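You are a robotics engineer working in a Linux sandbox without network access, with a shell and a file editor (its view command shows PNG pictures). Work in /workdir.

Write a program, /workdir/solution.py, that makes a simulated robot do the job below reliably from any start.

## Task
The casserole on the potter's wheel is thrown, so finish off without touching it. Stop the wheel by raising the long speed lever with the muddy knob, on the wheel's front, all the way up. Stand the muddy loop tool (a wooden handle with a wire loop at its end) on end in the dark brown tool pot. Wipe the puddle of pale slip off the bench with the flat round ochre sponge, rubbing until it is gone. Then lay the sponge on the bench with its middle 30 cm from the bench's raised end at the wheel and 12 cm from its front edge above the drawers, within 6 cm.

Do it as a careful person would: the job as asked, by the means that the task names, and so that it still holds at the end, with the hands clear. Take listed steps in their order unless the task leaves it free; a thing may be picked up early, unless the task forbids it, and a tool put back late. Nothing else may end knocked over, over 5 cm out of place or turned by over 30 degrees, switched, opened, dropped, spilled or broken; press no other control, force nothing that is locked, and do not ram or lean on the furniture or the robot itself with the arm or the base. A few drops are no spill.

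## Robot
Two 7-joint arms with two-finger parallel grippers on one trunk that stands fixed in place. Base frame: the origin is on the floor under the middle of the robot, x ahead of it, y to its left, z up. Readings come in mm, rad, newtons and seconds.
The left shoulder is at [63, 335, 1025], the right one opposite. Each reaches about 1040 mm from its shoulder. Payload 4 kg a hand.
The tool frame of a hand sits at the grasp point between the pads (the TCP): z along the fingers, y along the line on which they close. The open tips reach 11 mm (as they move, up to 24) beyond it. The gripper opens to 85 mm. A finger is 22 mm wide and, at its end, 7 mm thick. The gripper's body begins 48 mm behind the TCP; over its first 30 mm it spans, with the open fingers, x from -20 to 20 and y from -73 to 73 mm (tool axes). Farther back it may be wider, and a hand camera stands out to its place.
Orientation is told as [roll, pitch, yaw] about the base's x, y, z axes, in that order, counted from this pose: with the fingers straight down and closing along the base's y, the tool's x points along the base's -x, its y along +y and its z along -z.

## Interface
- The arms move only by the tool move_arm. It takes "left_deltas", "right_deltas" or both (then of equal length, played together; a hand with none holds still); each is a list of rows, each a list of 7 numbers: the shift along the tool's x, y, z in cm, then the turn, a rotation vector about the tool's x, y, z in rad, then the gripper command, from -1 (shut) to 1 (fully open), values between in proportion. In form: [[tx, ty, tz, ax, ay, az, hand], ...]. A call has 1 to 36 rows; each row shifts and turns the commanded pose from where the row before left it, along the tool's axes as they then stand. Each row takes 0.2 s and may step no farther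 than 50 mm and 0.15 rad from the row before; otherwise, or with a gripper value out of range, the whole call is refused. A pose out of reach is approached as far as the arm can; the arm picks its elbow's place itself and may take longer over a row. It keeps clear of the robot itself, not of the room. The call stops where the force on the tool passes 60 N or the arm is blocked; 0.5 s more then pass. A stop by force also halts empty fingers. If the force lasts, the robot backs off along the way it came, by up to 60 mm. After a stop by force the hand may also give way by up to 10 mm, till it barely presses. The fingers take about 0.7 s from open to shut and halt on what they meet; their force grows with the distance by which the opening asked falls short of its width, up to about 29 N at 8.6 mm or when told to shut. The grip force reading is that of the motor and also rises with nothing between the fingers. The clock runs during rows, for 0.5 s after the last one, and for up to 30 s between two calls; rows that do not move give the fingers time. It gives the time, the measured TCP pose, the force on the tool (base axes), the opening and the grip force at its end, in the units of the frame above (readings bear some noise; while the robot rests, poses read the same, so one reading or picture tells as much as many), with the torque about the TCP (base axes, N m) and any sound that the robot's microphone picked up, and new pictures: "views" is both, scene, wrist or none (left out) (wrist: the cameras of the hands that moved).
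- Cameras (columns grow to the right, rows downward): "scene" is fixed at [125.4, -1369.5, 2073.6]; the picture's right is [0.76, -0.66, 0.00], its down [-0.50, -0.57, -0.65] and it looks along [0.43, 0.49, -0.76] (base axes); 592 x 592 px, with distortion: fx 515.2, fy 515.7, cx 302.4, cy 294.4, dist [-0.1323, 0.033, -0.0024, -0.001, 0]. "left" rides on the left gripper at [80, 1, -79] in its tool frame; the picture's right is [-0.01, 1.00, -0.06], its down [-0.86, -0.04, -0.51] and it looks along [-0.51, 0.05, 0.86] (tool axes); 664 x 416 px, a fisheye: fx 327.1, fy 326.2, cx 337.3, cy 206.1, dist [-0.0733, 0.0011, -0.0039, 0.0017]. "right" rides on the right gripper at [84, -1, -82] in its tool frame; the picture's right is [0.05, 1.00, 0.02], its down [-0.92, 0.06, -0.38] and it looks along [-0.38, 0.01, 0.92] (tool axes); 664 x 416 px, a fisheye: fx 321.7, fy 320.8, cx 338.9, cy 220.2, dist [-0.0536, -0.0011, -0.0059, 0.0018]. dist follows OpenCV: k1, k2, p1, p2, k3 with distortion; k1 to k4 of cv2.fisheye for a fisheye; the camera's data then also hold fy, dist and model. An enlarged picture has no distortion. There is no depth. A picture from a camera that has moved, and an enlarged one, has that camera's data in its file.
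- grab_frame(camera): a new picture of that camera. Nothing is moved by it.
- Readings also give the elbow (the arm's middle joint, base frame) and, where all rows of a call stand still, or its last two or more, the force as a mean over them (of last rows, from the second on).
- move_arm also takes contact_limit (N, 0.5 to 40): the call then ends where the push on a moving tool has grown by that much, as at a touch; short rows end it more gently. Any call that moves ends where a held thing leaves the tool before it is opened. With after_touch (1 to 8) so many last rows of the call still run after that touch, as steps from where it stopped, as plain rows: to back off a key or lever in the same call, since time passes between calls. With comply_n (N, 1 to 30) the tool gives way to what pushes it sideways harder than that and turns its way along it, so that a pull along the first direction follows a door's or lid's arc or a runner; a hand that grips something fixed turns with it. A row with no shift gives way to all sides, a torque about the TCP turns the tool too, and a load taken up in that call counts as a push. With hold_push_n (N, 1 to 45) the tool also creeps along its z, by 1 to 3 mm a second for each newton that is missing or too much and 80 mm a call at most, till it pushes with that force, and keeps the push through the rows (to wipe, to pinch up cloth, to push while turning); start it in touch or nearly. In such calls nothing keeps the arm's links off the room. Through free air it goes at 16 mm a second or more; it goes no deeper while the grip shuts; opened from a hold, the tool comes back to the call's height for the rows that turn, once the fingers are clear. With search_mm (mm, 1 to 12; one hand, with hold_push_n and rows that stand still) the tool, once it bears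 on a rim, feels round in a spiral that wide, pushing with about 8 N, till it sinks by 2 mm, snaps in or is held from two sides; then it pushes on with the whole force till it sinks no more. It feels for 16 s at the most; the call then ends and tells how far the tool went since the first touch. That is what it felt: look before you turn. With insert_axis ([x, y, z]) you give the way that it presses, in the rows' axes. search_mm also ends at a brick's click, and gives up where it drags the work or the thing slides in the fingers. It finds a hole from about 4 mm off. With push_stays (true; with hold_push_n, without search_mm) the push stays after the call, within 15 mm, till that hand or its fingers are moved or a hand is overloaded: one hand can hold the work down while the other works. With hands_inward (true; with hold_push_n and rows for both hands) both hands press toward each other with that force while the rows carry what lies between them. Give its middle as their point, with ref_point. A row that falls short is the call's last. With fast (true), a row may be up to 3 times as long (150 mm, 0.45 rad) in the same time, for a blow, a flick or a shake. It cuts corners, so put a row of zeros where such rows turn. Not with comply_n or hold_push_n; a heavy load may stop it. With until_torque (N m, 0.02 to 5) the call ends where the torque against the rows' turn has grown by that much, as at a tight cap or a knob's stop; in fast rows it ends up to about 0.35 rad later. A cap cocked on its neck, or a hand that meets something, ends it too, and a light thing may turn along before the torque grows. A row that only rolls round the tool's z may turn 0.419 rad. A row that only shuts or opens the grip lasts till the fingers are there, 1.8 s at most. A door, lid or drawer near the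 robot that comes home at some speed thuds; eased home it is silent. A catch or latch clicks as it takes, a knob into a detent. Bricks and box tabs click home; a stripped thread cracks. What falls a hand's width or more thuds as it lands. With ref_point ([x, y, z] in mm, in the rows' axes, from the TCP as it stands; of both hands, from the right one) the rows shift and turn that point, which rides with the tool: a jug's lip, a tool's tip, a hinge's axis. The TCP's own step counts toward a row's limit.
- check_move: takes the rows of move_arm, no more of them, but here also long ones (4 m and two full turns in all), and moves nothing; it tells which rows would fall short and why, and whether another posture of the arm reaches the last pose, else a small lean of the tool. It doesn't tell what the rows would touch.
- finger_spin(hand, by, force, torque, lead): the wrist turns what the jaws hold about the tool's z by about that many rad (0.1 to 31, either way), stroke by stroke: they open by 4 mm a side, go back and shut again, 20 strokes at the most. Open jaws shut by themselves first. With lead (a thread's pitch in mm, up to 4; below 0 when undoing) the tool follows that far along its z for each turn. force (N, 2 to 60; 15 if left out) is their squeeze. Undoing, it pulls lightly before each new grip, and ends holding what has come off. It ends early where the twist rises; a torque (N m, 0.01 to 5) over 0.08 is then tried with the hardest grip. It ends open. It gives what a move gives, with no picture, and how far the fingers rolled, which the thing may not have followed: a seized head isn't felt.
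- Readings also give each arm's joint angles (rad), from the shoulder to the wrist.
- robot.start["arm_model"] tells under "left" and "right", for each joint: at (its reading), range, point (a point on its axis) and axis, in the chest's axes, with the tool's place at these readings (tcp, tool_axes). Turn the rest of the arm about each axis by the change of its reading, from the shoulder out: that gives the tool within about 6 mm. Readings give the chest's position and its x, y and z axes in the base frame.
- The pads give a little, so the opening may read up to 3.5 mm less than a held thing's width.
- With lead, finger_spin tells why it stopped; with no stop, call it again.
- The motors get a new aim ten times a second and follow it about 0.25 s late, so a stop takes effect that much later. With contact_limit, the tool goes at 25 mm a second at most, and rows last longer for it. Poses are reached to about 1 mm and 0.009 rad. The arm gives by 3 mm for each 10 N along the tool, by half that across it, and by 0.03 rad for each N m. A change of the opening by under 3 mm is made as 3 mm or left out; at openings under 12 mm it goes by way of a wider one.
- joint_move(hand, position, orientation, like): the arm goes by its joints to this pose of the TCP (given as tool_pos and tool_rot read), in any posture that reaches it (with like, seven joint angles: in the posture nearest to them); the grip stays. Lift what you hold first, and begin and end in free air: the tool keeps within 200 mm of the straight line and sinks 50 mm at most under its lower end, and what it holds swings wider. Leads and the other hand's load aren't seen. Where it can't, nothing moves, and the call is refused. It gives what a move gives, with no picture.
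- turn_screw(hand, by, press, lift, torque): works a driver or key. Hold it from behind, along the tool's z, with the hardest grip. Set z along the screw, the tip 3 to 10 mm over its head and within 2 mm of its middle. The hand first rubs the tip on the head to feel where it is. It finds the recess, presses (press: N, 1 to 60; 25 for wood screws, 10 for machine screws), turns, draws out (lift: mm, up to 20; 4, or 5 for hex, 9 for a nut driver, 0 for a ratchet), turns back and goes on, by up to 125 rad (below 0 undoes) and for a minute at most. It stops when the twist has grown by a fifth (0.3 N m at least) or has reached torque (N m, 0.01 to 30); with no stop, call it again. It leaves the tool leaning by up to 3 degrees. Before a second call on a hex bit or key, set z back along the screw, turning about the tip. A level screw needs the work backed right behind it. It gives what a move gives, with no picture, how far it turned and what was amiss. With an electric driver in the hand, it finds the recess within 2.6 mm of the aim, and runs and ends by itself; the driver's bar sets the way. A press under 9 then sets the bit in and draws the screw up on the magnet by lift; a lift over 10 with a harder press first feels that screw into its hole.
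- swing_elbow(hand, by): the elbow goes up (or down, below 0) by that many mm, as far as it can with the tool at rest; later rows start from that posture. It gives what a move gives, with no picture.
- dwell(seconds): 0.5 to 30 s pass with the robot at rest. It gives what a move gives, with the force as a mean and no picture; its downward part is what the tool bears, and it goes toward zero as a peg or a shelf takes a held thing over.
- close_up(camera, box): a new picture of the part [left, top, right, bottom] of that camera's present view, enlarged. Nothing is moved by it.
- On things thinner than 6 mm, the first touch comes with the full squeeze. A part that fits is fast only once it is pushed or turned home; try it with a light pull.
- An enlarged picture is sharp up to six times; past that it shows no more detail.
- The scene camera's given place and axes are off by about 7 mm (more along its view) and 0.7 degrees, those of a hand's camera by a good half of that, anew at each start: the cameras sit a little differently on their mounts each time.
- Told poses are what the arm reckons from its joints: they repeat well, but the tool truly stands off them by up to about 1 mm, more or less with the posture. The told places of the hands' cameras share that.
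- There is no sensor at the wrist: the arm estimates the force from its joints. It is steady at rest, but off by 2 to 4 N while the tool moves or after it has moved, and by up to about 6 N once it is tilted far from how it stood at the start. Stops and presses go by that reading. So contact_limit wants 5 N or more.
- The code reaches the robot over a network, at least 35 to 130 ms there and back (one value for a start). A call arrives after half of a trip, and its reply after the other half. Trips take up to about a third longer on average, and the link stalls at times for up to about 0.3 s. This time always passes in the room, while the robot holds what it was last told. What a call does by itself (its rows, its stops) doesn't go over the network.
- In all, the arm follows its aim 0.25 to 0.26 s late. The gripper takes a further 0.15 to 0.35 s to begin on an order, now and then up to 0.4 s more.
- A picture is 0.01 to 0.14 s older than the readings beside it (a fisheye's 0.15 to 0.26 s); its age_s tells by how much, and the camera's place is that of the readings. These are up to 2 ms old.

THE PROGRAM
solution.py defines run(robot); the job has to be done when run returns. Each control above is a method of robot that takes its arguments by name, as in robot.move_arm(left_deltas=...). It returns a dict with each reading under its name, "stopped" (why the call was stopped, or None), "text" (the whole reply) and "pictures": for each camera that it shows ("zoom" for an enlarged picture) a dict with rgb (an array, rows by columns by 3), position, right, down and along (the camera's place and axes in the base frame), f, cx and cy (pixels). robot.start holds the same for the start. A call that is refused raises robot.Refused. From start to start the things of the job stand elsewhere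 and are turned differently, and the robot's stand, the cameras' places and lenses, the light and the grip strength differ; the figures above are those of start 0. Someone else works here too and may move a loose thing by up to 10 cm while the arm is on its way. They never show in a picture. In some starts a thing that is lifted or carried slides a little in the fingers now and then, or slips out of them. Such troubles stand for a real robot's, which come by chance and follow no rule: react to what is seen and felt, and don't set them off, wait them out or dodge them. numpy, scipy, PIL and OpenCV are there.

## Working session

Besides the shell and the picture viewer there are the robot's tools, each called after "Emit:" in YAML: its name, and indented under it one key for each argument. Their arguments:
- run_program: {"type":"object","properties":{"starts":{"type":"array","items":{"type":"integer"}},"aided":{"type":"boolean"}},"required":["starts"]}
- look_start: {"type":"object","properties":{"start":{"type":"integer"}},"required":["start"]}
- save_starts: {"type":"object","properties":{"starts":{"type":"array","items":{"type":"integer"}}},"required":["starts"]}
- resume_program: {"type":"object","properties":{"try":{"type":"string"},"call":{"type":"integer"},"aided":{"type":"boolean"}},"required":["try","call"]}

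Start 0 reads:
time_s: 0.0
left_tool_pos: [456.5, 55.5, 1149.1]
left_tool_rot: [0.0, 0.0, 0.0]
left_contact_force: [0.0, 0.0, 0.0]
left_moment: [0.0, 0.0, 0.0]
left_gripper_width: 85.2
left_gripper_force: 0.0
left_joint angles: [0.567, 0.422, -0.065, 0.99, 0.026, 1.73, 2.52]
left_elbow: [208.1, 241.9, 1409.0]
right_tool_pos: [423.2, -340.9, 1077.7]
right_tool_rot: [0.0, 0.0, 0.0]
right_contact_force: [0.0, 0.0, 0.0]
right_moment: [0.0, 0.0, 0.0]
right_gripper_width: 85.2
right_gripper_force: 0.2
right_joint angles: [-1.012, 0.552, -1.587, 1.59, 0.552, 1.562, 2.559]
right_elbow: [164.1, -518.9, 1386.9]
chest position: [0.1, -0.0, 1024.9]
chest axes: [[1.0, -0.0003, 0.0], [0.0003, 1.0, 0.0], [0.0, 0.0, 1.0]]
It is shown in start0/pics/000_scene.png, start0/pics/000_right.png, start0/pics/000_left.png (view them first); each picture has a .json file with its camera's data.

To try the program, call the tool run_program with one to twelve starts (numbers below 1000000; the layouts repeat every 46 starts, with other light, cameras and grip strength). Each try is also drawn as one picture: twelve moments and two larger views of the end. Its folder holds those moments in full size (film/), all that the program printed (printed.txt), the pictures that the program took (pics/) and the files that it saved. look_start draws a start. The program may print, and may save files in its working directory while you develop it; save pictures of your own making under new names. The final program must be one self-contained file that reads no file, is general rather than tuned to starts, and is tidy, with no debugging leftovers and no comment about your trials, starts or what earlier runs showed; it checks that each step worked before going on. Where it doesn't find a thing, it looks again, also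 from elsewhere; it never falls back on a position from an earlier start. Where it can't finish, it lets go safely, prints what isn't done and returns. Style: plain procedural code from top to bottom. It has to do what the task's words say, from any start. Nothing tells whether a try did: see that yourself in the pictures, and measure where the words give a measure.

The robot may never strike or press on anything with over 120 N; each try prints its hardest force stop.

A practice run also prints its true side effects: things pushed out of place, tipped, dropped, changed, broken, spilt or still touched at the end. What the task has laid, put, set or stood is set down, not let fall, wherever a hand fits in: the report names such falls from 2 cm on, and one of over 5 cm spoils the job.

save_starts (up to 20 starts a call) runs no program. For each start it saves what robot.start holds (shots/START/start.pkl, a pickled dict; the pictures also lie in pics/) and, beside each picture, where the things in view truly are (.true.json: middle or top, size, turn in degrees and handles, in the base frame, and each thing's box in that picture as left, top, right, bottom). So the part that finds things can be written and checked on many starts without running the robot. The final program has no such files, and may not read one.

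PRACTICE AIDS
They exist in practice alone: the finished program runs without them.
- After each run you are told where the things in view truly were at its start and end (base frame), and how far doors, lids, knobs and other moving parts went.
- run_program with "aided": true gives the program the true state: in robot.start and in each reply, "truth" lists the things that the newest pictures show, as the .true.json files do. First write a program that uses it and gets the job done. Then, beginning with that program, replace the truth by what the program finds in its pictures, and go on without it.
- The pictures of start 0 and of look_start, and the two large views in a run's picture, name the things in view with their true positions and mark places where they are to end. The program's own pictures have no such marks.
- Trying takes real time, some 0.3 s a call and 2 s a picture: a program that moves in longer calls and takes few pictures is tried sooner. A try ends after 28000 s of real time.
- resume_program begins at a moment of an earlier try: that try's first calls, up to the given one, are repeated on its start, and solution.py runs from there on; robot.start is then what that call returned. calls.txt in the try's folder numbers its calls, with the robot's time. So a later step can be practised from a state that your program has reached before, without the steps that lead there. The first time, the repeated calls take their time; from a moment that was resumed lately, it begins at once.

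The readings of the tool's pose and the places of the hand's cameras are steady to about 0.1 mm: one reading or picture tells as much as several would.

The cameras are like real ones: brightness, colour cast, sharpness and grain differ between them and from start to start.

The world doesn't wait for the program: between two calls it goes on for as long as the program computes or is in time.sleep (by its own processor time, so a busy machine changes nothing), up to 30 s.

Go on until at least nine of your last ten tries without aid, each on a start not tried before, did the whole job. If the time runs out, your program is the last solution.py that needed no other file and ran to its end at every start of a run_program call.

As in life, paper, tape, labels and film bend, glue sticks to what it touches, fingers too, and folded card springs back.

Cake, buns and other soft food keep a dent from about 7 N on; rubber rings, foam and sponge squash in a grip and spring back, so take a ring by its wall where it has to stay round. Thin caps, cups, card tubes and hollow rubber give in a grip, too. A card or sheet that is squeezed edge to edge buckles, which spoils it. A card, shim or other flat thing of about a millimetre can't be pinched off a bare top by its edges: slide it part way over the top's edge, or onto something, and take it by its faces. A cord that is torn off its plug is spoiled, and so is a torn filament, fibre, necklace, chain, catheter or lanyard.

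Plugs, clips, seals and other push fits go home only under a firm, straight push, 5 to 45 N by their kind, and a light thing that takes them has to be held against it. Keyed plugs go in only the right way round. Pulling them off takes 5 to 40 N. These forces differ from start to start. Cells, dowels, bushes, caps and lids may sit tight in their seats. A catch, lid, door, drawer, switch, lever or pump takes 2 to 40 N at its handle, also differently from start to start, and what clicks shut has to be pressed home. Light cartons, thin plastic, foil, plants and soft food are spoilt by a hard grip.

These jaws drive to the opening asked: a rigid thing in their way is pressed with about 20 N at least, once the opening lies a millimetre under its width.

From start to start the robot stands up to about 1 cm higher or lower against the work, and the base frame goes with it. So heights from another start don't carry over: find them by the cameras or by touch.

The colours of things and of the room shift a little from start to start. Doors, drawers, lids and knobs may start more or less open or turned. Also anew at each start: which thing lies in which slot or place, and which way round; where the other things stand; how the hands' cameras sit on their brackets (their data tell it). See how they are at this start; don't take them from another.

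View /workdir/start0/pics/000_scene.png

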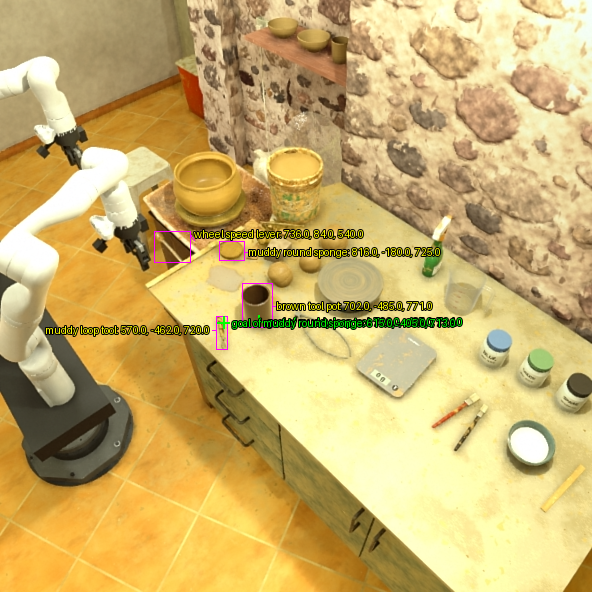

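View /workdir/start0/pics/000_right.png

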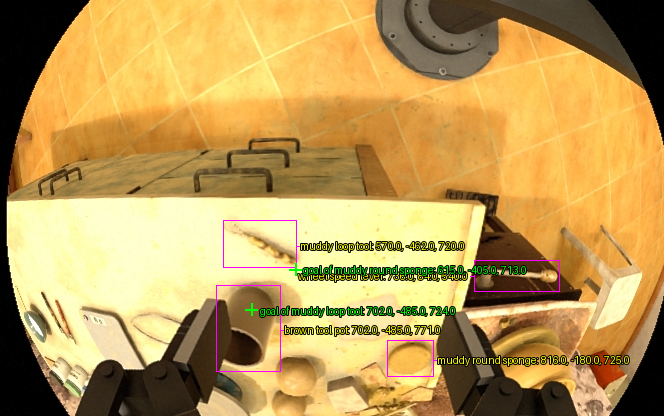

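View /workdir/start0/pics/000_left.png

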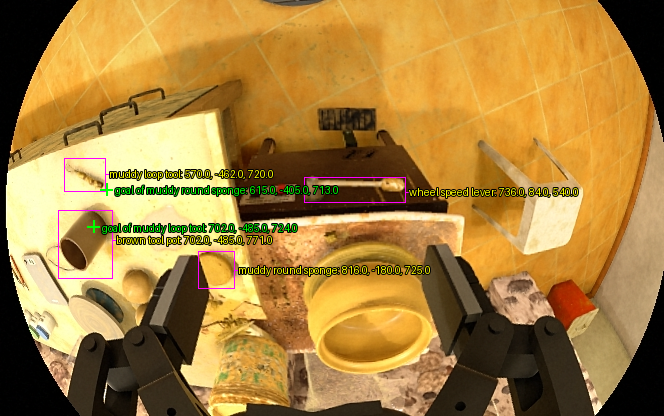

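```bash
cd /workdir; ls -laR . | head -50; for f in start0/pics/*.json; do echo $f; cat $f; echo; done; nproc; free -g; python -c "import cv2, numpy, scipy; print(cv2.__version__, numpy.__version__, scipy.__version__)"; pip list 2>/dev/null
```

```text
.:
total 16
drwxr-xr-x  4 agent agent 4096 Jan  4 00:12 .
drwxr-xr-x 22 root  root  4096 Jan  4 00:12 ..
drwxr-xr-x  2 agent agent 4096 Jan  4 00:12 pics
drwxr-xr-x  3 agent agent 4096 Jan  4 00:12 start0

./pics:
total 8
drwxr-xr-x 2 agent agent 4096 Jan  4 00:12 .
drwxr-xr-x 4 agent agent 4096 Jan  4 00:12 ..

./start0:
total 12
drwxr-xr-x 3 agent agent 4096 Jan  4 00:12 .
drwxr-xr-x 4 agent agent 4096 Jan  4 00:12 ..
drwxr-xr-x 2 agent agent 4096 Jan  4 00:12 pics

./start0/pics:
total 1364
drwxr-xr-x 2 agent agent   4096 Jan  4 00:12 .
drwxr-xr-x 3 agent agent   4096 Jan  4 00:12 ..
-rw-r--r-- 1 agent agent    271 Jan  1  1970 000_left.json
-rw-r--r-- 1 agent agent 432996 Jan  1  1970 000_left.png
-rw-r--r-- 1 agent agent    276 Jan  1  1970 000_right.json
-rw-r--r-- 1 agent agent 401305 Jan  1  1970 000_right.png
-rw-r--r-- 1 agent agent    276 Jan  1  1970 000_scene.json
-rw-r--r-- 1 agent agent 538740 Jan  1  1970 000_scene.png
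start0/pics/000_left.json
{"position": [375.7, 56.4, 1228.9], "right": [0.0135, 0.9979, 0.0641], "down": [0.8606, -0.0441, 0.5072], "along": [0.509, 0.0484, -0.8594], "f": 327.1, "cx": 337.3, "cy": 206.1, "fy": 326.2, "dist": [-0.0733, 0.0011, -0.0039, 0.0017], "model": "fisheye", "age_s": 0.242}
start0/pics/000_right.json
{"position": [339.5, -344.0, 1159.3], "right": [-0.0532, 0.9985, -0.0149], "down": [0.9223, 0.0548, 0.3826], "along": [0.3828, 0.0065, -0.9238], "f": 321.7, "cx": 338.9, "cy": 220.2, "fy": 320.8, "dist": [-0.0536, -0.0011, -0.0059, 0.0018], "model": "fisheye", "age_s": 0.199}
start0/pics/000_scene.json
{"position": [125.4, -1369.5, 2073.6], "right": [0.7551, -0.6556, 0.0], "down": [-0.4964, -0.5717, -0.6533], "along": [0.4283, 0.4933, -0.7571], "f": 515.2, "cx": 302.4, "cy": 294.4, "fy": 515.7, "dist": [-0.1323, 0.033, -0.0024, -0.001, 0], "model": "radial", "age_s": 0.119}
2
               total        used        free      shared  buff/cache   available
Mem:               3           0           3           0           0           3
Swap:              0           0           0
4.12.0 2.3.5 1.16.1
```

Emit:
save_starts:
  starts: [0,1,2,3,4,5,6,7,8,9,10,11,12,13,14,15,16,17,18,19]

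```text
shots/0: start.pkl, pics/000_scene.true.json, pics/000_right.true.json, pics/000_left.true.json
shots/1: start.pkl, pics/000_scene.true.json, pics/000_right.true.json, pics/000_left.true.json
shots/2: start.pkl, pics/000_scene.true.json, pics/000_right.true.json, pics/000_left.true.json
shots/3: start.pkl, pics/000_scene.true.json, pics/000_right.true.json, pics/000_left.true.json
shots/4: start.pkl, pics/000_scene.true.json, pics/000_right.true.json, pics/000_left.true.json
shots/5: start.pkl, pics/000_scene.true.json, pics/000_right.true.json, pics/000_left.true.json
shots/6: start.pkl, pics/000_scene.true.json, pics/000_right.true.json, pics/000_left.true.json
shots/7: start.pkl, pics/000_scene.true.json, pics/000_right.true.json, pics/000_left.true.json
shots/8: start.pkl, pics/000_scene.true.json, pics/000_right.true.json, pics/000_left.true.json
shots/9: start.pkl, pics/000_scene.true.json, pics/000_right.true.json, pics/000_left.true.json
shots/10: start.pkl, pics/000_scene.true.json, pics/000_right.true.json, pics/000_left.true.json
shots/11: start.pkl, pics/000_scene.true.json, pics/000_right.true.json, pics/000_left.true.json
shots/12: start.pkl, pics/000_scene.true.json, pics/000_right.true.json, pics/000_left.true.json
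shots/13: start.pkl, pics/000_scene.true.json, pics/000_right.true.json, pics/000_left.true.json
shots/14: start.pkl, pics/000_scene.true.json, pics/000_right.true.json, pics/000_left.true.json
shots/15: start.pkl, pics/000_scene.true.json, pics/000_right.true.json, pics/000_left.true.json
shots/16: start.pkl, pics/000_scene.true.json, pics/000_right.true.json, pics/000_left.true.json
shots/17: start.pkl, pics/000_scene.true.json, pics/000_right.true.json, pics/000_left.true.json
shots/18: start.pkl, pics/000_scene.true.json, pics/000_right.true.json, pics/000_left.true.json
shots/19: start.pkl, pics/000_scene.true.json, pics/000_right.true.json, pics/000_left.true.json
```

Emit:
look_start:
  start: 1

```text
time_s: 0.0
left_tool_pos: [370.7, 63.3, 1128.6]
left_tool_rot: [0.0, 0.0, 0.0]
left_contact_force: [0.0, 0.0, 0.0]
left_moment: [0.0, 0.0, 0.0]
left_gripper_width: 85.1
left_gripper_force: 0.1
left_joint angles: [0.634, 0.232, -0.096, 1.33, 0.023, 1.581, 2.414]
left_elbow: [140.9, 276.9, 1434.0]
right_tool_pos: [468.9, -274.7, 1091.1]
right_tool_rot: [0.0, 0.0, -0.002]
right_contact_force: [0.0, 0.0, 0.0]
right_moment: [0.0, 0.0, 0.0]
right_gripper_width: 85.1
right_gripper_force: 0.1
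right_joint angles: [-0.522, 0.38, -0.972, 1.412, 0.312, 1.511, 2.705]
right_elbow: [187.2, -412.9, 1417.1]
chest position: [0.1, 0.0, 1024.6]
chest axes: [[1.0, -0.0004, 0.0], [0.0004, 1.0, 0.0], [0.0, 0.0, 1.0]]
pictures: runs/002_start1/pics/000_scene.png, runs/002_start1/pics/000_right.png, runs/002_start1/pics/000_left.png
```

```bash
cd /workdir; for f in shots/0/pics/*.true.json; do echo $f; cat $f; echo; done; ls shots/0/pics; python -c "
import pickle
d=pickle.load(open('shots/0/start.pkl','rb'))
for k,v in d.items():
    if k!='pictures': print(k, v)
    else:
        for c,p in v.items(): print(c, {a:(b if a!='rgb' else b.shape) for a,b in p.items()})
"
```

```text
shots/0/pics/000_left.true.json
{"time_s": 0.0, "things": [{"name": "wheel speed lever", "centre": [736.0, 84.0, 540.0], "handles": [[713.0, 225.0, 571.0]], "moves": "turns", "axis": [-1.0, -0.03, 0.0], "pivot": [718.0, 42.0, 531.0], "now": 20.0, "shut_open": [0.0, 30.0], "box": [304, 177, 405, 202]}, {"name": "muddy loop tool", "centre": [570.0, -462.0, 720.0], "size": [132.0, 23.0, 16.0], "yaw": -118.0, "tilt": 1, "foot_top_z": [711.0, 729.0], "box": [64, 158, 105, 191]}, {"name": "brown tool pot", "centre": [702.0, -485.0, 771.0], "size": [96.0, 96.0, 115.0], "yaw": -105.0, "tilt": 0, "foot_top_z": [713.0, 828.0], "box": [58, 210, 112, 278]}, {"name": "muddy round sponge", "centre": [816.0, -180.0, 725.0], "corners": [[853.0, -159.0, 718.0], [794.0, -143.0, 718.0], [779.0, -202.0, 718.0], [837.0, -217.0, 718.0]], "top_z": 738.0, "box": [198, 251, 234, 288]}, {"name": "pottery bench", "top": [857.0, -777.0, 713.0], "size": [840.0, 600.0], "yaw": -88.0}]}
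shots/0/pics/000_right.true.json
{"time_s": 0.0, "things": [{"name": "wheel speed lever", "centre": [736.0, 84.0, 540.0], "handles": [[713.0, 225.0, 571.0]], "moves": "turns", "axis": [-1.0, -0.03, 0.0], "pivot": [718.0, 42.0, 531.0], "now": 20.0, "shut_open": [0.0, 30.0], "box": [474, 260, 559, 291]}, {"name": "muddy loop tool", "centre": [570.0, -462.0, 720.0], "size": [132.0, 23.0, 16.0], "yaw": -118.0, "tilt": 1, "foot_top_z": [711.0, 729.0], "box": [223, 220, 296, 267]}, {"name": "brown tool pot", "centre": [702.0, -485.0, 771.0], "size": [96.0, 96.0, 115.0], "yaw": -105.0, "tilt": 0, "foot_top_z": [713.0, 828.0], "box": [216, 285, 280, 371]}, {"name": "muddy round sponge", "centre": [816.0, -180.0, 725.0], "corners": [[853.0, -159.0, 718.0], [794.0, -143.0, 718.0], [779.0, -202.0, 718.0], [837.0, -217.0, 718.0]], "top_z": 738.0, "box": [387, 340, 433, 376]}, {"name": "pottery bench", "top": [857.0, -777.0, 713.0], "size": [840.0, 600.0], "yaw": -88.0}]}
shots/0/pics/000_scene.true.json
{"time_s": 0.0, "things": [{"name": "wheel speed lever", "centre": [736.0, 84.0, 540.0], "handles": [[713.0, 225.0, 571.0]], "moves": "turns", "axis": [-1.0, -0.03, 0.0], "pivot": [718.0, 42.0, 531.0], "now": 20.0, "shut_open": [0.0, 30.0], "box": [154, 231, 190, 262]}, {"name": "muddy loop tool", "centre": [570.0, -462.0, 720.0], "size": [132.0, 23.0, 16.0], "yaw": -118.0, "tilt": 1, "foot_top_z": [711.0, 729.0], "box": [216, 316, 227, 349]}, {"name": "brown tool pot", "centre": [702.0, -485.0, 771.0], "size": [96.0, 96.0, 115.0], "yaw": -105.0, "tilt": 0, "foot_top_z": [713.0, 828.0], "box": [242, 283, 272, 327]}, {"name": "muddy round sponge", "centre": [816.0, -180.0, 725.0], "corners": [[853.0, -159.0, 718.0], [794.0, -143.0, 718.0], [779.0, -202.0, 718.0], [837.0, -217.0, 718.0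]], "top_z": 738.0, "box": [219, 241, 244, 260]}, {"name": "pottery bench", "top": [857.0, -777.0, 713.0], "size": [840.0, 600.0], "yaw": -88.0}]}
000_left.json
000_left.png
000_left.true.json
000_right.json
000_right.png
000_right.true.json
000_scene.json
000_scene.png
000_scene.true.json
stopped None
text time_s: 0.0
left_tool_pos: [456.5, 55.5, 1149.1]
left_tool_rot: [0.0, 0.0, 0.0]
left_contact_force: [0.0, 0.0, 0.0]
left_moment: [0.0, 0.0, 0.0]
left_gripper_width: 85.2
left_gripper_force: 0.0
left_joint angles: [0.567, 0.422, -0.065, 0.99, 0.026, 1.73, 2.52]
left_elbow: [208.1, 241.9, 1409.0]
right_tool_pos: [423.2, -340.9, 1077.7]
right_tool_rot: [0.0, 0.0, 0.0]
right_contact_force: [0.0, 0.0, 0.0]
right_moment: [0.0, 0.0, 0.0]
right_gripper_width: 85.2
right_gripper_force: 0.2
right_joint angles: [-1.012, 0.552, -1.587, 1.59, 0.552, 1.562, 2.559]
right_elbow: [164.1, -518.9, 1386.9]
chest position: [0.1, -0.0, 1024.9]
chest axes: [[1.0, -0.0003, 0.0], [0.0003, 1.0, 0.0], [0.0, 0.0, 1.0]]
time_s 0.0
left_tool_pos [456.5, 55.5, 1149.1]
left_tool_rot [0.0, 0.0, 0.0]
left_contact_force [0.0, 0.0, 0.0]
left_moment [0.0, 0.0, 0.0]
left_gripper_width 85.2
left_gripper_force 0.0
left_joint angles [0.567, 0.422, -0.065, 0.99, 0.026, 1.73, 2.52]
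left_elbow [208.1, 241.9, 1409.0]
right_tool_pos [423.2, -340.9, 1077.7]
right_tool_rot [0.0, 0.0, 0.0]
right_contact_force [0.0, 0.0, 0.0]
right_moment [0.0, 0.0, 0.0]
right_gripper_width 85.2
right_gripper_force 0.2
right_joint angles [-1.012, 0.552, -1.587, 1.59, 0.552, 1.562, 2.559]
right_elbow [164.1, -518.9, 1386.9]
chest position [0.1, -0.0, 1024.9]
chest axes [[1.0, -0.0003, 0.0], [0.0003, 1.0, 0.0], [0.0, 0.0, 1.0]]
scene {'position': array([  125.4, -1369.5,  2073.6]), 'right': array([ 0.7551, -0.6556,  0.    ]), 'down': array([-0.4964, -0.5717, -0.6533]), 'along': array([ 0.4283,  0.4933, -0.7571]), 'f': 515.2, 'cx': 302.4, 'cy': 294.4, 'fy': 515.7, 'dist': array([-0.1323,  0.033 , -0.0024, -0.001 ,  0.    ]), 'model': 'radial', 'age_s': 0.119, 'rgb': (592, 592, 3)}
right {'position': array([ 339.5, -344. , 1159.3]), 'right': array([-0.0532,  0.9985, -0.0149]), 'down': array([0.9223, 0.0548, 0.3826]), 'along': array([ 0.3828,  0.0065, -0.9238]), 'f': 321.7, 'cx': 338.9, 'cy': 220.2, 'fy': 320.8, 'dist': array([-0.0536, -0.0011, -0.0059,  0.0018]), 'model': 'fisheye', 'age_s': 0.199, 'rgb': (416, 664, 3)}
left {'position': array([ 375.7,   56.4, 1228.9]), 'right': array([0.0135, 0.9979, 0.0641]), 'down': array([ 0.8606, -0.0441,  0.5072]), 'along': array([ 0.509 ,  0.0484, -0.8594]), 'f': 327.1, 'cx': 337.3, 'cy': 206.1, 'fy': 326.2, 'dist': array([-0.0733,  0.0011, -0.0039,  0.0017]), 'model': 'fisheye', 'age_s': 0.242, 'rgb': (416, 664, 3)}
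arm_model {'left': {'at': [0.56741, 0.42237, -0.0644, 0.98995, 0.02618, 1.72962, 2.51973], 'range': [[-3.05433, 3.05433], [-2.19911, 2.19911], [-3.05433, 3.05433], [0.03491, 2.53073], [-3.05433, 3.05433], [-2.04204, 2.04204], [-3.05433, 3.05433]], 'point': [[60.0, 330.0, -128.4], [62.9, 334.5, 0.0], [139.0, 293.6, 191.9], [208.0, 242.1, 384.0], [371.5, 117.0, 417.2], [456.5, 55.9, 434.0], [456.4, 55.7, 266.6]], 'axis': [[0.0, 0.0, -1.0], [0.5374, 0.8433, 0.0], [0.3456, -0.2203, 0.9122], [0.5858, 0.81, -0.0264], [0.8025, -0.5752, 0.1587], [0.5826, 0.8128, -0.0004], [0.0001, -0.0006, -1.0]], 'slides': [False, False, False, False, False, False, False], 'tcp': [456.4, 55.6, 124.5], 'tool_axes': [[-1.0, 0.0001, -0.0001], [0.0001, 1.0, -0.0006], [0.0001, -0.0006, -1.0]]}, 'right': {'at': [-1.01212, 0.55135, -1.58703, 1.59052, 0.55135, 1.56207, 2.559], 'range': [[-3.05433, 3.05433], [-2.19911, 2.19911], [-3.05433, 3.05433], [0.03491, 2.53073], [-3.05433, 3.05433], [-2.04204, 2.04204], [-3.05433, 3.05433]], 'point': [[60.0, -330.0, -128.4], [55.4, -332.9, 0.0], [108.4, -429.7, 179.2], [163.9, -518.6, 361.8], [334.9, -399.3, 363.4], [423.3, -340.9, 362.5], [423.3, -340.7, 195.0]], 'axis': [[0.0, 0.0, 1.0], [0.848, 0.53, 0.0], [-0.2776, 0.4442, -0.8519], [-0.4652, 0.7137, 0.5237], [-0.8349, -0.5503, 0.0083], [-0.5503, 0.835, -0.0001], [-0.0005, -0.0002, 1.0]], 'slides': [False, False, False, False, False, False, False], 'tcp': [423.3, -340.7, 53.0], 'tool_axes': [[-1.0, -0.0001, -0.0005], [-0.0001, 1.0, 0.0002], [0.0005, 0.0002, -1.0]]}}
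```

View /workdir/runs/002_start1/pics/000_scene.png

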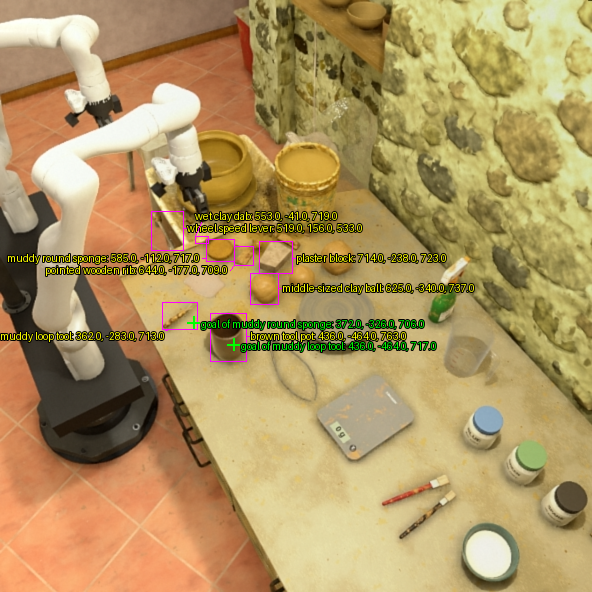

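```bash
cd /workdir; cat > tab.py <<'E'
import json,glob,pickle,sys,numpy as np
for s in sorted(int(p.split('/')[1]) for p in glob.glob('shots/*')):
    th={}
    for c in ['scene','left','right']:
        for t in json.load(open(f'shots/{s}/pics/000_{c}.true.json'))['things']: th[t['name']]=t
    d=pickle.load(open(f'shots/{s}/start.pkl','rb'))
    print(s, 'L',d['left_tool_pos'],'R',d['right_tool_pos'], 'cam',d['pictures']['scene']['position'],d['pictures']['scene']['f'],[ (d['pictures'][c]['rgb'].shape[:2],d['pictures'][c].get('model'),d['pictures'][c]['f']) for c in ['scene','left','right']])
    for n,t in th.items():
        print('    ',n,{k:v for k,v in t.items() if k not in('name','box','corners','moves')})
E
python tab.py
```

```text
0 L [456.5, 55.5, 1149.1] R [423.2, -340.9, 1077.7] cam [  125.4 -1369.5  2073.6] 515.2 [((592, 592), 'radial', 515.2), ((416, 664), 'fisheye', 327.1), ((416, 664), 'fisheye', 321.7)]
     wheel speed lever {'centre': [736.0, 84.0, 540.0], 'handles': [[713.0, 225.0, 571.0]], 'axis': [-1.0, -0.03, 0.0], 'pivot': [718.0, 42.0, 531.0], 'now': 20.0, 'shut_open': [0.0, 30.0]}
     muddy loop tool {'centre': [570.0, -462.0, 720.0], 'size': [132.0, 23.0, 16.0], 'yaw': -118.0, 'tilt': 1, 'foot_top_z': [711.0, 729.0]}
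     brown tool pot {'centre': [702.0, -485.0, 771.0], 'size': [96.0, 96.0, 115.0], 'yaw': -105.0, 'tilt': 0, 'foot_top_z': [713.0, 828.0]}
     muddy round sponge {'centre': [816.0, -180.0, 725.0], 'top_z': 738.0}
     pottery bench {'top': [857.0, -777.0, 713.0], 'size': [840.0, 600.0], 'yaw': -88.0}
1 L [370.7, 63.3, 1128.6] R [468.9, -274.7, 1091.1] cam [  120.4 -1338.4  2117.2] 579.6 [((592, 592), 'radial', 579.6), ((416, 664), 'fisheye', 335.1), ((416, 664), 'fisheye', 325.5)]
     wheel speed lever {'centre': [519.0, 156.0, 533.0], 'handles': [[502.0, 298.0, 563.0]], 'axis': [-1.0, 0.02, 0.0], 'pivot': [499.0, 115.0, 524.0], 'now': 20.0, 'shut_open': [0.0, 30.0]}
     muddy loop tool {'centre': [362.0, -283.0, 713.0], 'size': [132.0, 23.0, 16.0], 'yaw': 14.0, 'tilt': 1, 'foot_top_z': [704.0, 722.0]}
     brown tool pot {'centre': [436.0, -464.0, 763.0], 'size': [96.0, 96.0, 115.0], 'yaw': 16.0, 'tilt': 0, 'foot_top_z': [706.0, 821.0]}
     muddy round sponge {'centre': [585.0, -112.0, 717.0], 'top_z': 731.0}
     pottery bench {'top': [595.0, -710.0, 706.0], 'size': [840.0, 600.0], 'yaw': -91.0}
     middle-sized clay ball {'centre': [625.0, -340.0, 737.0], 'top_z': 777.0}
     pointed wooden rib {'centre': [644.0, -177.0, 709.0], 'size': [64.0, 85.0, 6.0], 'yaw': -91.0, 'tilt': 0, 'foot_top_z': [706.0, 712.0]}
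     plaster block {'centre': [714.0, -238.0, 723.0], 'size': [94.0, 113.0, 34.0], 'yaw': -80.0, 'tilt': 0, 'foot_top_z': [706.0, 740.0]}
     wet clay dab {'centre': [553.0, -41.0, 719.0], 'top_z': 725.0}
2 L [460.6, 289.1, 1089.2] R [449.9, -95.2, 1103.9] cam [  49.4  351.7 1729.3] 579.8 [((592, 592), 'radial', 579.8), ((416, 664), 'fisheye', 324.7), ((416, 664), 'fisheye', 317.9)]
     wheel speed lever {'centre': [694.0, 334.0, 547.0], 'handles': [[674.0, 475.0, 577.0]], 'axis': [-1.0, -0.01, 0.0], 'pivot': [676.0, 292.0, 538.0], 'now': 20.0, 'shut_open': [0.0, 30.0]}
     muddy loop tool {'centre': [580.0, -172.0, 727.0], 'size': [132.0, 23.0, 16.0], 'yaw': 112.0, 'tilt': 1, 'foot_top_z': [718.0, 736.0]}
     brown tool pot {'centre': [702.0, -231.0, 777.0], 'size': [96.0, 96.0, 115.0], 'yaw': -77.0, 'tilt': 0, 'foot_top_z': [719.0, 834.0]}
     muddy round sponge {'centre': [768.0, 68.0, 731.0], 'top_z': 744.0}
     pottery bench {'top': [796.0, -530.0, 719.0], 'size': [840.0, 600.0], 'yaw': -89.0}
3 L [443.1, 122.9, 1134.0] R [445.2, -312.1, 1115.7] cam [   50.2 -1408.2  2047.4] 552.1 [((592, 592), 'radial', 552.1), ((416, 664), 'fisheye', 308.9), ((416, 664), 'fisheye', 302.9)]
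     wheel speed lever {'centre': [639.0, 116.0, 537.0], 'handles': [[635.0, 259.0, 567.0]], 'axis': [-0.99, 0.11, 0.0], 'pivot': [616.0, 77.0, 528.0], 'now': 20.0, 'shut_open': [0.0, 30.0]}
     muddy loop tool {'centre': [425.0, -337.0, 717.0], 'size': [132.0, 23.0, 16.0], 'yaw': 55.0, 'tilt': 1, 'foot_top_z': [708.0, 726.0]}
     brown tool pot {'centre': [557.0, -479.0, 767.0], 'size': [96.0, 96.0, 115.0], 'yaw': 59.0, 'tilt': 0, 'foot_top_z': [710.0, 825.0]}
     muddy round sponge {'centre': [682.0, -156.0, 721.0], 'top_z': 735.0}
     pottery bench {'top': [641.0, -754.0, 710.0], 'size': [840.0, 600.0], 'yaw': -96.0}
4 L [488.7, 236.3, 1064.8] R [412.7, -202.5, 1127.9] cam [ -14.8  517.9 2072.1] 699.9 [((592, 592), 'radial', 699.9), ((416, 664), 'fisheye', 326.6), ((416, 664), 'fisheye', 327.6)]
     wheel speed lever {'centre': [703.0, 247.0, 545.0], 'handles': [[699.0, 389.0, 575.0]], 'axis': [-0.99, 0.11, 0.0], 'pivot': [679.0, 207.0, 536.0], 'now': 20.0, 'shut_open': [0.0, 30.0]}
     muddy loop tool {'centre': [482.0, -231.0, 725.0], 'size': [132.0, 23.0, 16.0], 'yaw': 48.0, 'tilt': 1, 'foot_top_z': [716.0, 734.0]}
     brown tool pot {'centre': [617.0, -317.0, 775.0], 'size': [96.0, 96.0, 115.0], 'yaw': 146.0, 'tilt': 0, 'foot_top_z': [718.0, 833.0]}
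     muddy round sponge {'centre': [743.0, -26.0, 729.0], 'top_z': 743.0}
     pottery bench {'top': [698.0, -623.0, 718.0], 'size': [840.0, 600.0], 'yaw': -96.0}
     wet clay dab {'centre': [718.0, 47.0, 731.0], 'top_z': 737.0}
5 L [427.2, 169.6, 1141.2] R [403.8, -219.8, 1148.3] cam [ 1181.4 -1015.6  1870.6] 415.8 [((592, 592), 'radial', 415.8), ((416, 664), 'fisheye', 323.8), ((416, 664), 'fisheye', 323.5)]
     wheel speed lever {'centre': [592.0, 182.0, 542.0], 'handles': [[486.0, 277.0, 572.0]], 'axis': [-0.76, -0.65, 0.0], 'pivot': [604.0, 137.0, 533.0], 'now': 20.0, 'shut_open': [0.0, 30.0]}
     muddy loop tool {'centre': [781.0, -223.0, 722.0], 'size': [132.0, 23.0, 16.0], 'yaw': 139.0, 'tilt': 1, 'foot_top_z': [713.0, 731.0]}
     brown tool pot {'centre': [945.0, -259.0, 772.0], 'size': [96.0, 96.0, 115.0], 'yaw': -42.0, 'tilt': 0, 'foot_top_z': [715.0, 830.0]}
     muddy round sponge {'centre': [818.0, 24.0, 726.0], 'top_z': 740.0}
     pottery bench {'top': [1222.0, -419.0, 715.0], 'size': [840.0, 600.0], 'yaw': -50.0}
6 L [400.9, 225.4, 1101.9] R [441.9, -126.9, 1055.2] cam [  444.1 -1268.6  1711.8] 428.0 [((592, 592), 'radial', 428.0), ((416, 664), 'fisheye', 350.4), ((416, 664), 'fisheye', 319.8)]
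     wheel speed lever {'centre': [514.0, 228.0, 549.0], 'handles': [[482.0, 367.0, 580.0]], 'axis': [-1.0, -0.09, 0.0], 'pivot': [498.0, 184.0, 541.0], 'now': 20.0, 'shut_open': [0.0, 30.0]}
     muddy loop tool {'centre': [350.0, -255.0, 730.0], 'size': [132.0, 23.0, 16.0], 'yaw': -50.0, 'tilt': 1, 'foot_top_z': [721.0, 739.0]}
     brown tool pot {'centre': [537.0, -312.0, 780.0], 'size': [96.0, 96.0, 115.0], 'yaw': 81.0, 'tilt': 0, 'foot_top_z': [722.0, 837.0]}
     muddy round sponge {'centre': [608.0, -32.0, 734.0], 'top_z': 747.0}
     pottery bench {'top': [683.0, -625.0, 722.0], 'size': [840.0, 600.0], 'yaw': -85.0}
     wet clay dab {'centre': [569.0, 35.0, 735.0], 'top_z': 742.0}
     middle-sized clay ball {'centre': [673.0, -254.0, 753.0], 'top_z': 793.0}
     pointed wooden rib {'centre': [674.0, -90.0, 725.0], 'size': [64.0, 85.0, 6.0], 'yaw': -85.0, 'tilt': 0, 'foot_top_z': [722.0, 728.0]}
     small clay lump {'centre': [727.0, -65.0, 736.0], 'top_z': 750.0}
     plaster block {'centre': [743.0, -145.0, 739.0], 'size': [94.0, 113.0, 34.0], 'yaw': -75.0, 'tilt': 0, 'foot_top_z': [722.0, 756.0]}
7 L [438.9, 138.2, 1085.8] R [484.7, -246.0, 1055.7] cam [ 649.6  727.7 1470.4] 557.7 [((592, 592), 'radial', 557.7), ((416, 664), 'fisheye', 330.7), ((416, 664), 'fisheye', 324.2)]
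     wheel speed lever {'centre': [703.0, 174.0, 535.0], 'handles': [[697.0, 316.0, 566.0]], 'axis': [-1.0, 0.09, 0.0], 'pivot': [680.0, 134.0, 527.0], 'now': 20.0, 'shut_open': [0.0, 30.0]}
     muddy loop tool {'centre': [439.0, -316.0, 716.0], 'size': [132.0, 23.0, 16.0], 'yaw': -120.0, 'tilt': 1, 'foot_top_z': [707.0, 725.0]}
     brown tool pot {'centre': [610.0, -345.0, 766.0], 'size': [96.0, 96.0, 115.0], 'yaw': 69.0, 'tilt': 0, 'foot_top_z': [708.0, 823.0]}
     muddy round sponge {'centre': [750.0, -98.0, 720.0], 'top_z': 733.0}
     pottery bench {'top': [718.0, -696.0, 708.0], 'size': [840.0, 600.0], 'yaw': -95.0}
     middle-sized clay ball {'centre': [773.0, -329.0, 739.0], 'top_z': 779.0}
8 L [447.2, 108.9, 1053.8] R [448.6, -306.7, 1043.3] cam [ 488.5  297.6 1829.4] 512.1 [((592, 592), 'radial', 512.1), ((416, 664), 'fisheye', 330.7), ((416, 664), 'fisheye', 342.1)]
     wheel speed lever {'centre': [758.0, 113.0, 538.0], 'handles': [[737.0, 254.0, 568.0]], 'axis': [-1.0, -0.01, 0.0], 'pivot': [739.0, 71.0, 529.0], 'now': 20.0, 'shut_open': [0.0, 30.0]}
     muddy loop tool {'centre': [599.0, -369.0, 718.0], 'size': [132.0, 23.0, 16.0], 'yaw': 97.0, 'tilt': 1, 'foot_top_z': [709.0, 727.0]}
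     brown tool pot {'centre': [765.0, -398.0, 768.0], 'size': [96.0, 96.0, 115.0], 'yaw': 63.0, 'tilt': 0, 'foot_top_z': [711.0, 826.0]}
     muddy round sponge {'centre': [831.0, -153.0, 722.0], 'top_z': 736.0}
     pottery bench {'top': [860.0, -751.0, 711.0], 'size': [840.0, 600.0], 'yaw': -89.0}
9 L [450.1, 304.9, 1111.0] R [375.0, -23.1, 1022.3] cam [ 472.7 -830.1 1842.7] 407.4 [((592, 592), 'radial', 407.4), ((416, 664), 'fisheye', 323.5), ((416, 664), 'fisheye', 309.5)]
     wheel speed lever {'centre': [761.0, 434.0, 543.0], 'handles': [[725.0, 572.0, 574.0]], 'axis': [-0.99, -0.12, 0.0], 'pivot': [747.0, 390.0, 535.0], 'now': 20.0, 'shut_open': [0.0, 30.0]}
     muddy loop tool {'centre': [693.0, -117.0, 724.0], 'size': [132.0, 23.0, 16.0], 'yaw': -142.0, 'tilt': 1, 'foot_top_z': [715.0, 733.0]}
     brown tool pot {'centre': [830.0, -145.0, 774.0], 'size': [96.0, 96.0, 115.0], 'yaw': 6.0, 'tilt': 0, 'foot_top_z': [716.0, 831.0]}
     muddy round sponge {'centre': [863.0, 177.0, 728.0], 'top_z': 741.0}
     pottery bench {'top': [956.0, -414.0, 716.0], 'size': [840.0, 600.0], 'yaw': -83.0}
10 L [496.0, 222.6, 1047.3] R [415.7, -196.0, 1089.4] cam [ 132.9 -876.2 1753.6] 374.7 [((592, 592), 'radial', 374.7), ((416, 664), 'fisheye', 327.0), ((416, 664), 'fisheye', 325.5)]
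     wheel speed lever {'centre': [872.0, 247.0, 546.0], 'handles': [[861.0, 389.0, 577.0]], 'axis': [-1.0, 0.06, 0.0], 'pivot': [850.0, 206.0, 537.0], 'now': 20.0, 'shut_open': [0.0, 30.0]}
     muddy loop tool {'centre': [616.0, -346.0, 726.0], 'size': [132.0, 23.0, 16.0], 'yaw': -145.0, 'tilt': 1, 'foot_top_z': [717.0, 735.0]}
     brown tool pot {'centre': [788.0, -349.0, 777.0], 'size': [96.0, 96.0, 115.0], 'yaw': -100.0, 'tilt': 0, 'foot_top_z': [719.0, 834.0]}
     muddy round sponge {'centre': [927.0, -23.0, 731.0], 'top_z': 744.0}
     pottery bench {'top': [914.0, -622.0, 719.0], 'size': [840.0, 600.0], 'yaw': -93.0}
11 L [418.7, 190.2, 1118.0] R [367.0, -82.8, 1136.6] cam [ 400.7  569.2 1757.8] 578.6 [((592, 592), 'radial', 578.6), ((416, 664), 'fisheye', 328.9), ((416, 664), 'fisheye', 300.8)]
     wheel speed lever {'centre': [773.0, 322.0, 552.0], 'handles': [[742.0, 461.0, 582.0]], 'axis': [-1.0, -0.09, 0.0], 'pivot': [758.0, 278.0, 543.0], 'now': 20.0, 'shut_open': [0.0, 30.0]}
     muddy loop tool {'centre': [650.0, -202.0, 732.0], 'size': [132.0, 23.0, 16.0], 'yaw': 82.0, 'tilt': 1, 'foot_top_z': [723.0, 741.0]}
     brown tool pot {'centre': [807.0, -254.0, 782.0], 'size': [96.0, 96.0, 115.0], 'yaw': 142.0, 'tilt': 0, 'foot_top_z': [725.0, 840.0]}
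     muddy round sponge {'centre': [867.0, 62.0, 736.0], 'top_z': 749.0}
     pottery bench {'top': [940.0, -532.0, 725.0], 'size': [840.0, 600.0], 'yaw': -85.0}
12 L [462.2, 285.8, 1046.2] R [525.3, -139.5, 1033.7] cam [  185.5 -1180.9  1597.1] 400.8 [((592, 592), 'radial', 400.8), ((416, 664), 'fisheye', 317.9), ((416, 664), 'fisheye', 336.6)]
     wheel speed lever {'centre': [699.0, 275.0, 534.0], 'handles': [[688.0, 417.0, 564.0]], 'axis': [-1.0, 0.06, 0.0], 'pivot': [678.0, 234.0, 525.0], 'now': 20.0, 'shut_open': [0.0, 30.0]}
     muddy loop tool {'centre': [469.0, -259.0, 714.0], 'size': [132.0, 23.0, 16.0], 'yaw': -10.0, 'tilt': 1, 'foot_top_z': [705.0, 723.0]}
     brown tool pot {'centre': [672.0, -297.0, 764.0], 'size': [96.0, 96.0, 115.0], 'yaw': -90.0, 'tilt': 0, 'foot_top_z': [707.0, 822.0]}
     muddy round sponge {'centre': [755.0, 5.0, 718.0], 'top_z': 732.0}
     pottery bench {'top': [742.0, -594.0, 707.0], 'size': [840.0, 600.0], 'yaw': -93.0}
     middle-sized clay ball {'centre': [786.0, -225.0, 738.0], 'top_z': 778.0}
     wet clay dab {'centre': [726.0, 77.0, 720.0], 'top_z': 726.0}
     pointed wooden rib {'centre': [811.0, -63.0, 710.0], 'size': [64.0, 85.0, 6.0], 'yaw': -93.0, 'tilt': 0, 'foot_top_z': [707.0, 713.0]}
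13 L [458.3, 31.2, 1159.0] R [356.5, -290.7, 1152.6] cam [  -13.5 -1132.1  1696.2] 375.1 [((592, 592), 'radial', 375.1), ((416, 664), 'fisheye', 313.4), ((416, 664), 'fisheye', 319.2)]
     wheel speed lever {'centre': [788.0, 32.0, 550.0], 'handles': [[769.0, 173.0, 580.0]], 'axis': [-1.0, 0.0, 0.0], 'pivot': [769.0, -10.0, 541.0], 'now': 20.0, 'shut_open': [0.0, 30.0]}
     muddy loop tool {'centre': [608.0, -458.0, 730.0], 'size': [132.0, 23.0, 16.0], 'yaw': -43.0, 'tilt': 1, 'foot_top_z': [721.0, 739.0]}
     brown tool pot {'centre': [772.0, -569.0, 780.0], 'size': [96.0, 96.0, 115.0], 'yaw': -159.0, 'tilt': 0, 'foot_top_z': [723.0, 838.0]}
     muddy round sponge {'centre': [859.0, -234.0, 734.0], 'top_z': 747.0}
     pottery bench {'top': [881.0, -833.0, 723.0], 'size': [840.0, 600.0], 'yaw': -90.0}
14 L [442.4, 126.4, 1108.7] R [402.2, -222.7, 1095.9] cam [  423.  -1373.8  2130.7] 631.9 [((592, 592), 'radial', 631.9), ((416, 664), 'fisheye', 320.8), ((416, 664), 'fisheye', 321.2)]
     wheel speed lever {'centre': [723.0, 119.0, 548.0], 'handles': [[714.0, 261.0, 578.0]], 'axis': [-1.0, 0.07, 0.0], 'pivot': [701.0, 79.0, 539.0], 'now': 20.0, 'shut_open': [0.0, 30.0]}
     muddy loop tool {'centre': [560.0, -301.0, 728.0], 'size': [132.0, 23.0, 16.0], 'yaw': 78.0, 'tilt': 1, 'foot_top_z': [719.0, 737.0]}
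     brown tool pot {'centre': [621.0, -480.0, 778.0], 'size': [96.0, 96.0, 115.0], 'yaw': 72.0, 'tilt': 0, 'foot_top_z': [721.0, 836.0]}
     muddy round sponge {'centre': [774.0, -152.0, 732.0], 'top_z': 746.0}
     pottery bench {'top': [754.0, -750.0, 721.0], 'size': [840.0, 600.0], 'yaw': -94.0}
15 L [450.3, 93.6, 1109.5] R [397.7, -230.6, 1110.6] cam [  63.8 -977.  1881.9] 386.1 [((592, 592), 'radial', 386.1), ((416, 664), 'fisheye', 310.3), ((416, 664), 'fisheye', 311.9)]
     wheel speed lever {'centre': [566.0, 148.0, 536.0], 'handles': [[542.0, 289.0, 566.0]], 'axis': [-1.0, -0.03, 0.0], 'pivot': [548.0, 106.0, 527.0], 'now': 20.0, 'shut_open': [0.0, 30.0]}
     muddy loop tool {'centre': [369.0, -402.0, 716.0], 'size': [132.0, 23.0, 16.0], 'yaw': -125.0, 'tilt': 1, 'foot_top_z': [707.0, 725.0]}
     brown tool pot {'centre': [545.0, -463.0, 766.0], 'size': [96.0, 96.0, 115.0], 'yaw': -83.0, 'tilt': 0, 'foot_top_z': [708.0, 823.0]}
     muddy round sponge {'centre': [646.0, -116.0, 720.0], 'top_z': 733.0}
     pottery bench {'top': [687.0, -713.0, 708.0], 'size': [840.0, 600.0], 'yaw': -88.0}
     wet clay dab {'centre': [610.0, -47.0, 721.0], 'top_z': 728.0}
16 L [452.1, -81.9, 1026.2] R [331.0, -506.5, 1095.2] cam [ -542.  -1185.6  2088.8] 536.0 [((592, 592), 'radial', 536.0), ((416, 664), 'fisheye', 330.9), ((416, 664), 'fisheye', 304.5)]
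     wheel speed lever {'centre': [787.0, -356.0, 548.0], 'handles': [[873.0, -243.0, 578.0]], 'axis': [-0.71, 0.71, 0.0], 'pivot': [744.0, -373.0, 539.0], 'now': 20.0, 'shut_open': [0.0, 30.0]}
     muddy loop tool {'centre': [347.0, -550.0, 728.0], 'size': [132.0, 23.0, 16.0], 'yaw': 140.0, 'tilt': 1, 'foot_top_z': [719.0, 737.0]}
     brown tool pot {'centre': [383.0, -712.0, 778.0], 'size': [96.0, 96.0, 115.0], 'yaw': 26.0, 'tilt': 0, 'foot_top_z': [720.0, 835.0]}
     muddy round sponge {'centre': [649.0, -595.0, 732.0], 'top_z': 745.0}
     pottery bench {'top': [243.0, -1035.0, 720.0], 'size': [840.0, 600.0], 'yaw': -135.0}
17 L [372.3, -57.7, 1132.8] R [459.8, -517.6, 1079.1] cam [ -297.8 -1413.5  1676. ] 483.4 [((592, 592), 'radial', 483.4), ((416, 664), 'fisheye', 327.9), ((416, 664), 'fisheye', 311.4)]
     wheel speed lever {'centre': [811.0, -325.0, 534.0], 'handles': [[894.0, -209.0, 564.0]], 'axis': [-0.72, 0.69, 0.0], 'pivot': [768.0, -342.0, 525.0], 'now': 20.0, 'shut_open': [0.0, 30.0]}
     muddy loop tool {'centre': [300.0, -576.0, 714.0], 'size': [132.0, 23.0, 16.0], 'yaw': -73.0, 'tilt': 1, 'foot_top_z': [705.0, 723.0]}
     brown tool pot {'centre': [385.0, -694.0, 764.0], 'size': [96.0, 96.0, 115.0], 'yaw': 48.0, 'tilt': 0, 'foot_top_z': [706.0, 821.0]}
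     muddy round sponge {'centre': [678.0, -567.0, 718.0], 'top_z': 731.0}
     pottery bench {'top': [281.0, -1015.0, 706.0], 'size': [840.0, 600.0], 'yaw': -134.0}
     middle-sized clay ball {'centre': [553.0, -762.0, 737.0], 'top_z': 777.0}
     wet clay dab {'centre': [703.0, -493.0, 719.0], 'top_z': 726.0}
18 L [418.9, 189.3, 1137.2] R [417.0, -194.3, 1117.6] cam [ 174.  -954.8 1746.4] 442.9 [((592, 592), 'radial', 442.9), ((416, 664), 'fisheye', 312.1), ((416, 664), 'fisheye', 320.8)]
     wheel speed lever {'centre': [864.0, 231.0, 540.0], 'handles': [[832.0, 370.0, 571.0]], 'axis': [-1.0, -0.09, 0.0], 'pivot': [849.0, 188.0, 532.0], 'now': 20.0, 'shut_open': [0.0, 30.0]}
     muddy loop tool {'centre': [747.0, -287.0, 721.0], 'size': [132.0, 23.0, 16.0], 'yaw': -83.0, 'tilt': 1, 'foot_top_z': [712.0, 730.0]}
     brown tool pot {'centre': [880.0, -344.0, 771.0], 'size': [96.0, 96.0, 115.0], 'yaw': 179.0, 'tilt': 0, 'foot_top_z': [713.0, 828.0]}
     muddy round sponge {'centre': [960.0, -28.0, 725.0], 'top_z': 738.0}
     pottery bench {'top': [1039.0, -621.0, 713.0], 'size': [840.0, 600.0], 'yaw': -85.0}
19 L [420.0, 188.3, 1134.3] R [438.8, -137.6, 1090.5] cam [ 440.7  612.5 1666.9] 582.8 [((592, 592), 'radial', 582.8), ((416, 664), 'fisheye', 318.4), ((416, 664), 'fisheye', 316.6)]
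     wheel speed lever {'centre': [763.0, 262.0, 534.0], 'handles': [[747.0, 403.0, 564.0]], 'axis': [-1.0, 0.02, 0.0], 'pivot': [742.0, 220.0, 525.0], 'now': 20.0, 'shut_open': [0.0, 30.0]}
     muddy loop tool {'centre': [608.0, -212.0, 714.0], 'size': [132.0, 23.0, 16.0], 'yaw': 17.0, 'tilt': 1, 'foot_top_z': [705.0, 723.0]}
     brown tool pot {'centre': [682.0, -333.0, 764.0], 'size': [96.0, 96.0, 115.0], 'yaw': -89.0, 'tilt': 0, 'foot_top_z': [707.0, 822.0]}
     muddy round sponge {'centre': [827.0, -6.0, 718.0], 'top_z': 732.0}
     pottery bench {'top': [836.0, -605.0, 707.0], 'size': [840.0, 600.0], 'yaw': -91.0}
```

```bash
cd /workdir; mkdir -p my; cat > mont.py <<'E'
import pickle,sys,numpy as np,cv2
def mont(ims,n):
    h=max(i.shape[0] for i in ims); w=max(i.shape[1] for i in ims)
    out=np.zeros((h*((len(ims)+n-1)//n),w*n,3),np.uint8)
    for k,i in enumerate(ims): out[k//n*h:k//n*h+i.shape[0],k%n*w:k%n*w+i.shape[1]]=i
    return out
if __name__=='__main__':
    cam=sys.argv[1]; ss=list(map(int,sys.argv[2:]))
    ims=[]
    for s in ss:
        i=pickle.load(open(f'shots/{s}/start.pkl','rb'))['pictures'][cam]['rgb'].copy()
        cv2.putText(i,str(s),(5,25),0,0.9,(0,255,255),2); ims.append(i)
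    cv2.imwrite('my/m.png',mont(ims,3)[...,::-1])
E
python mont.py scene 0 2 3 4 5 6 7 8 9
```

```text
(no output)
```

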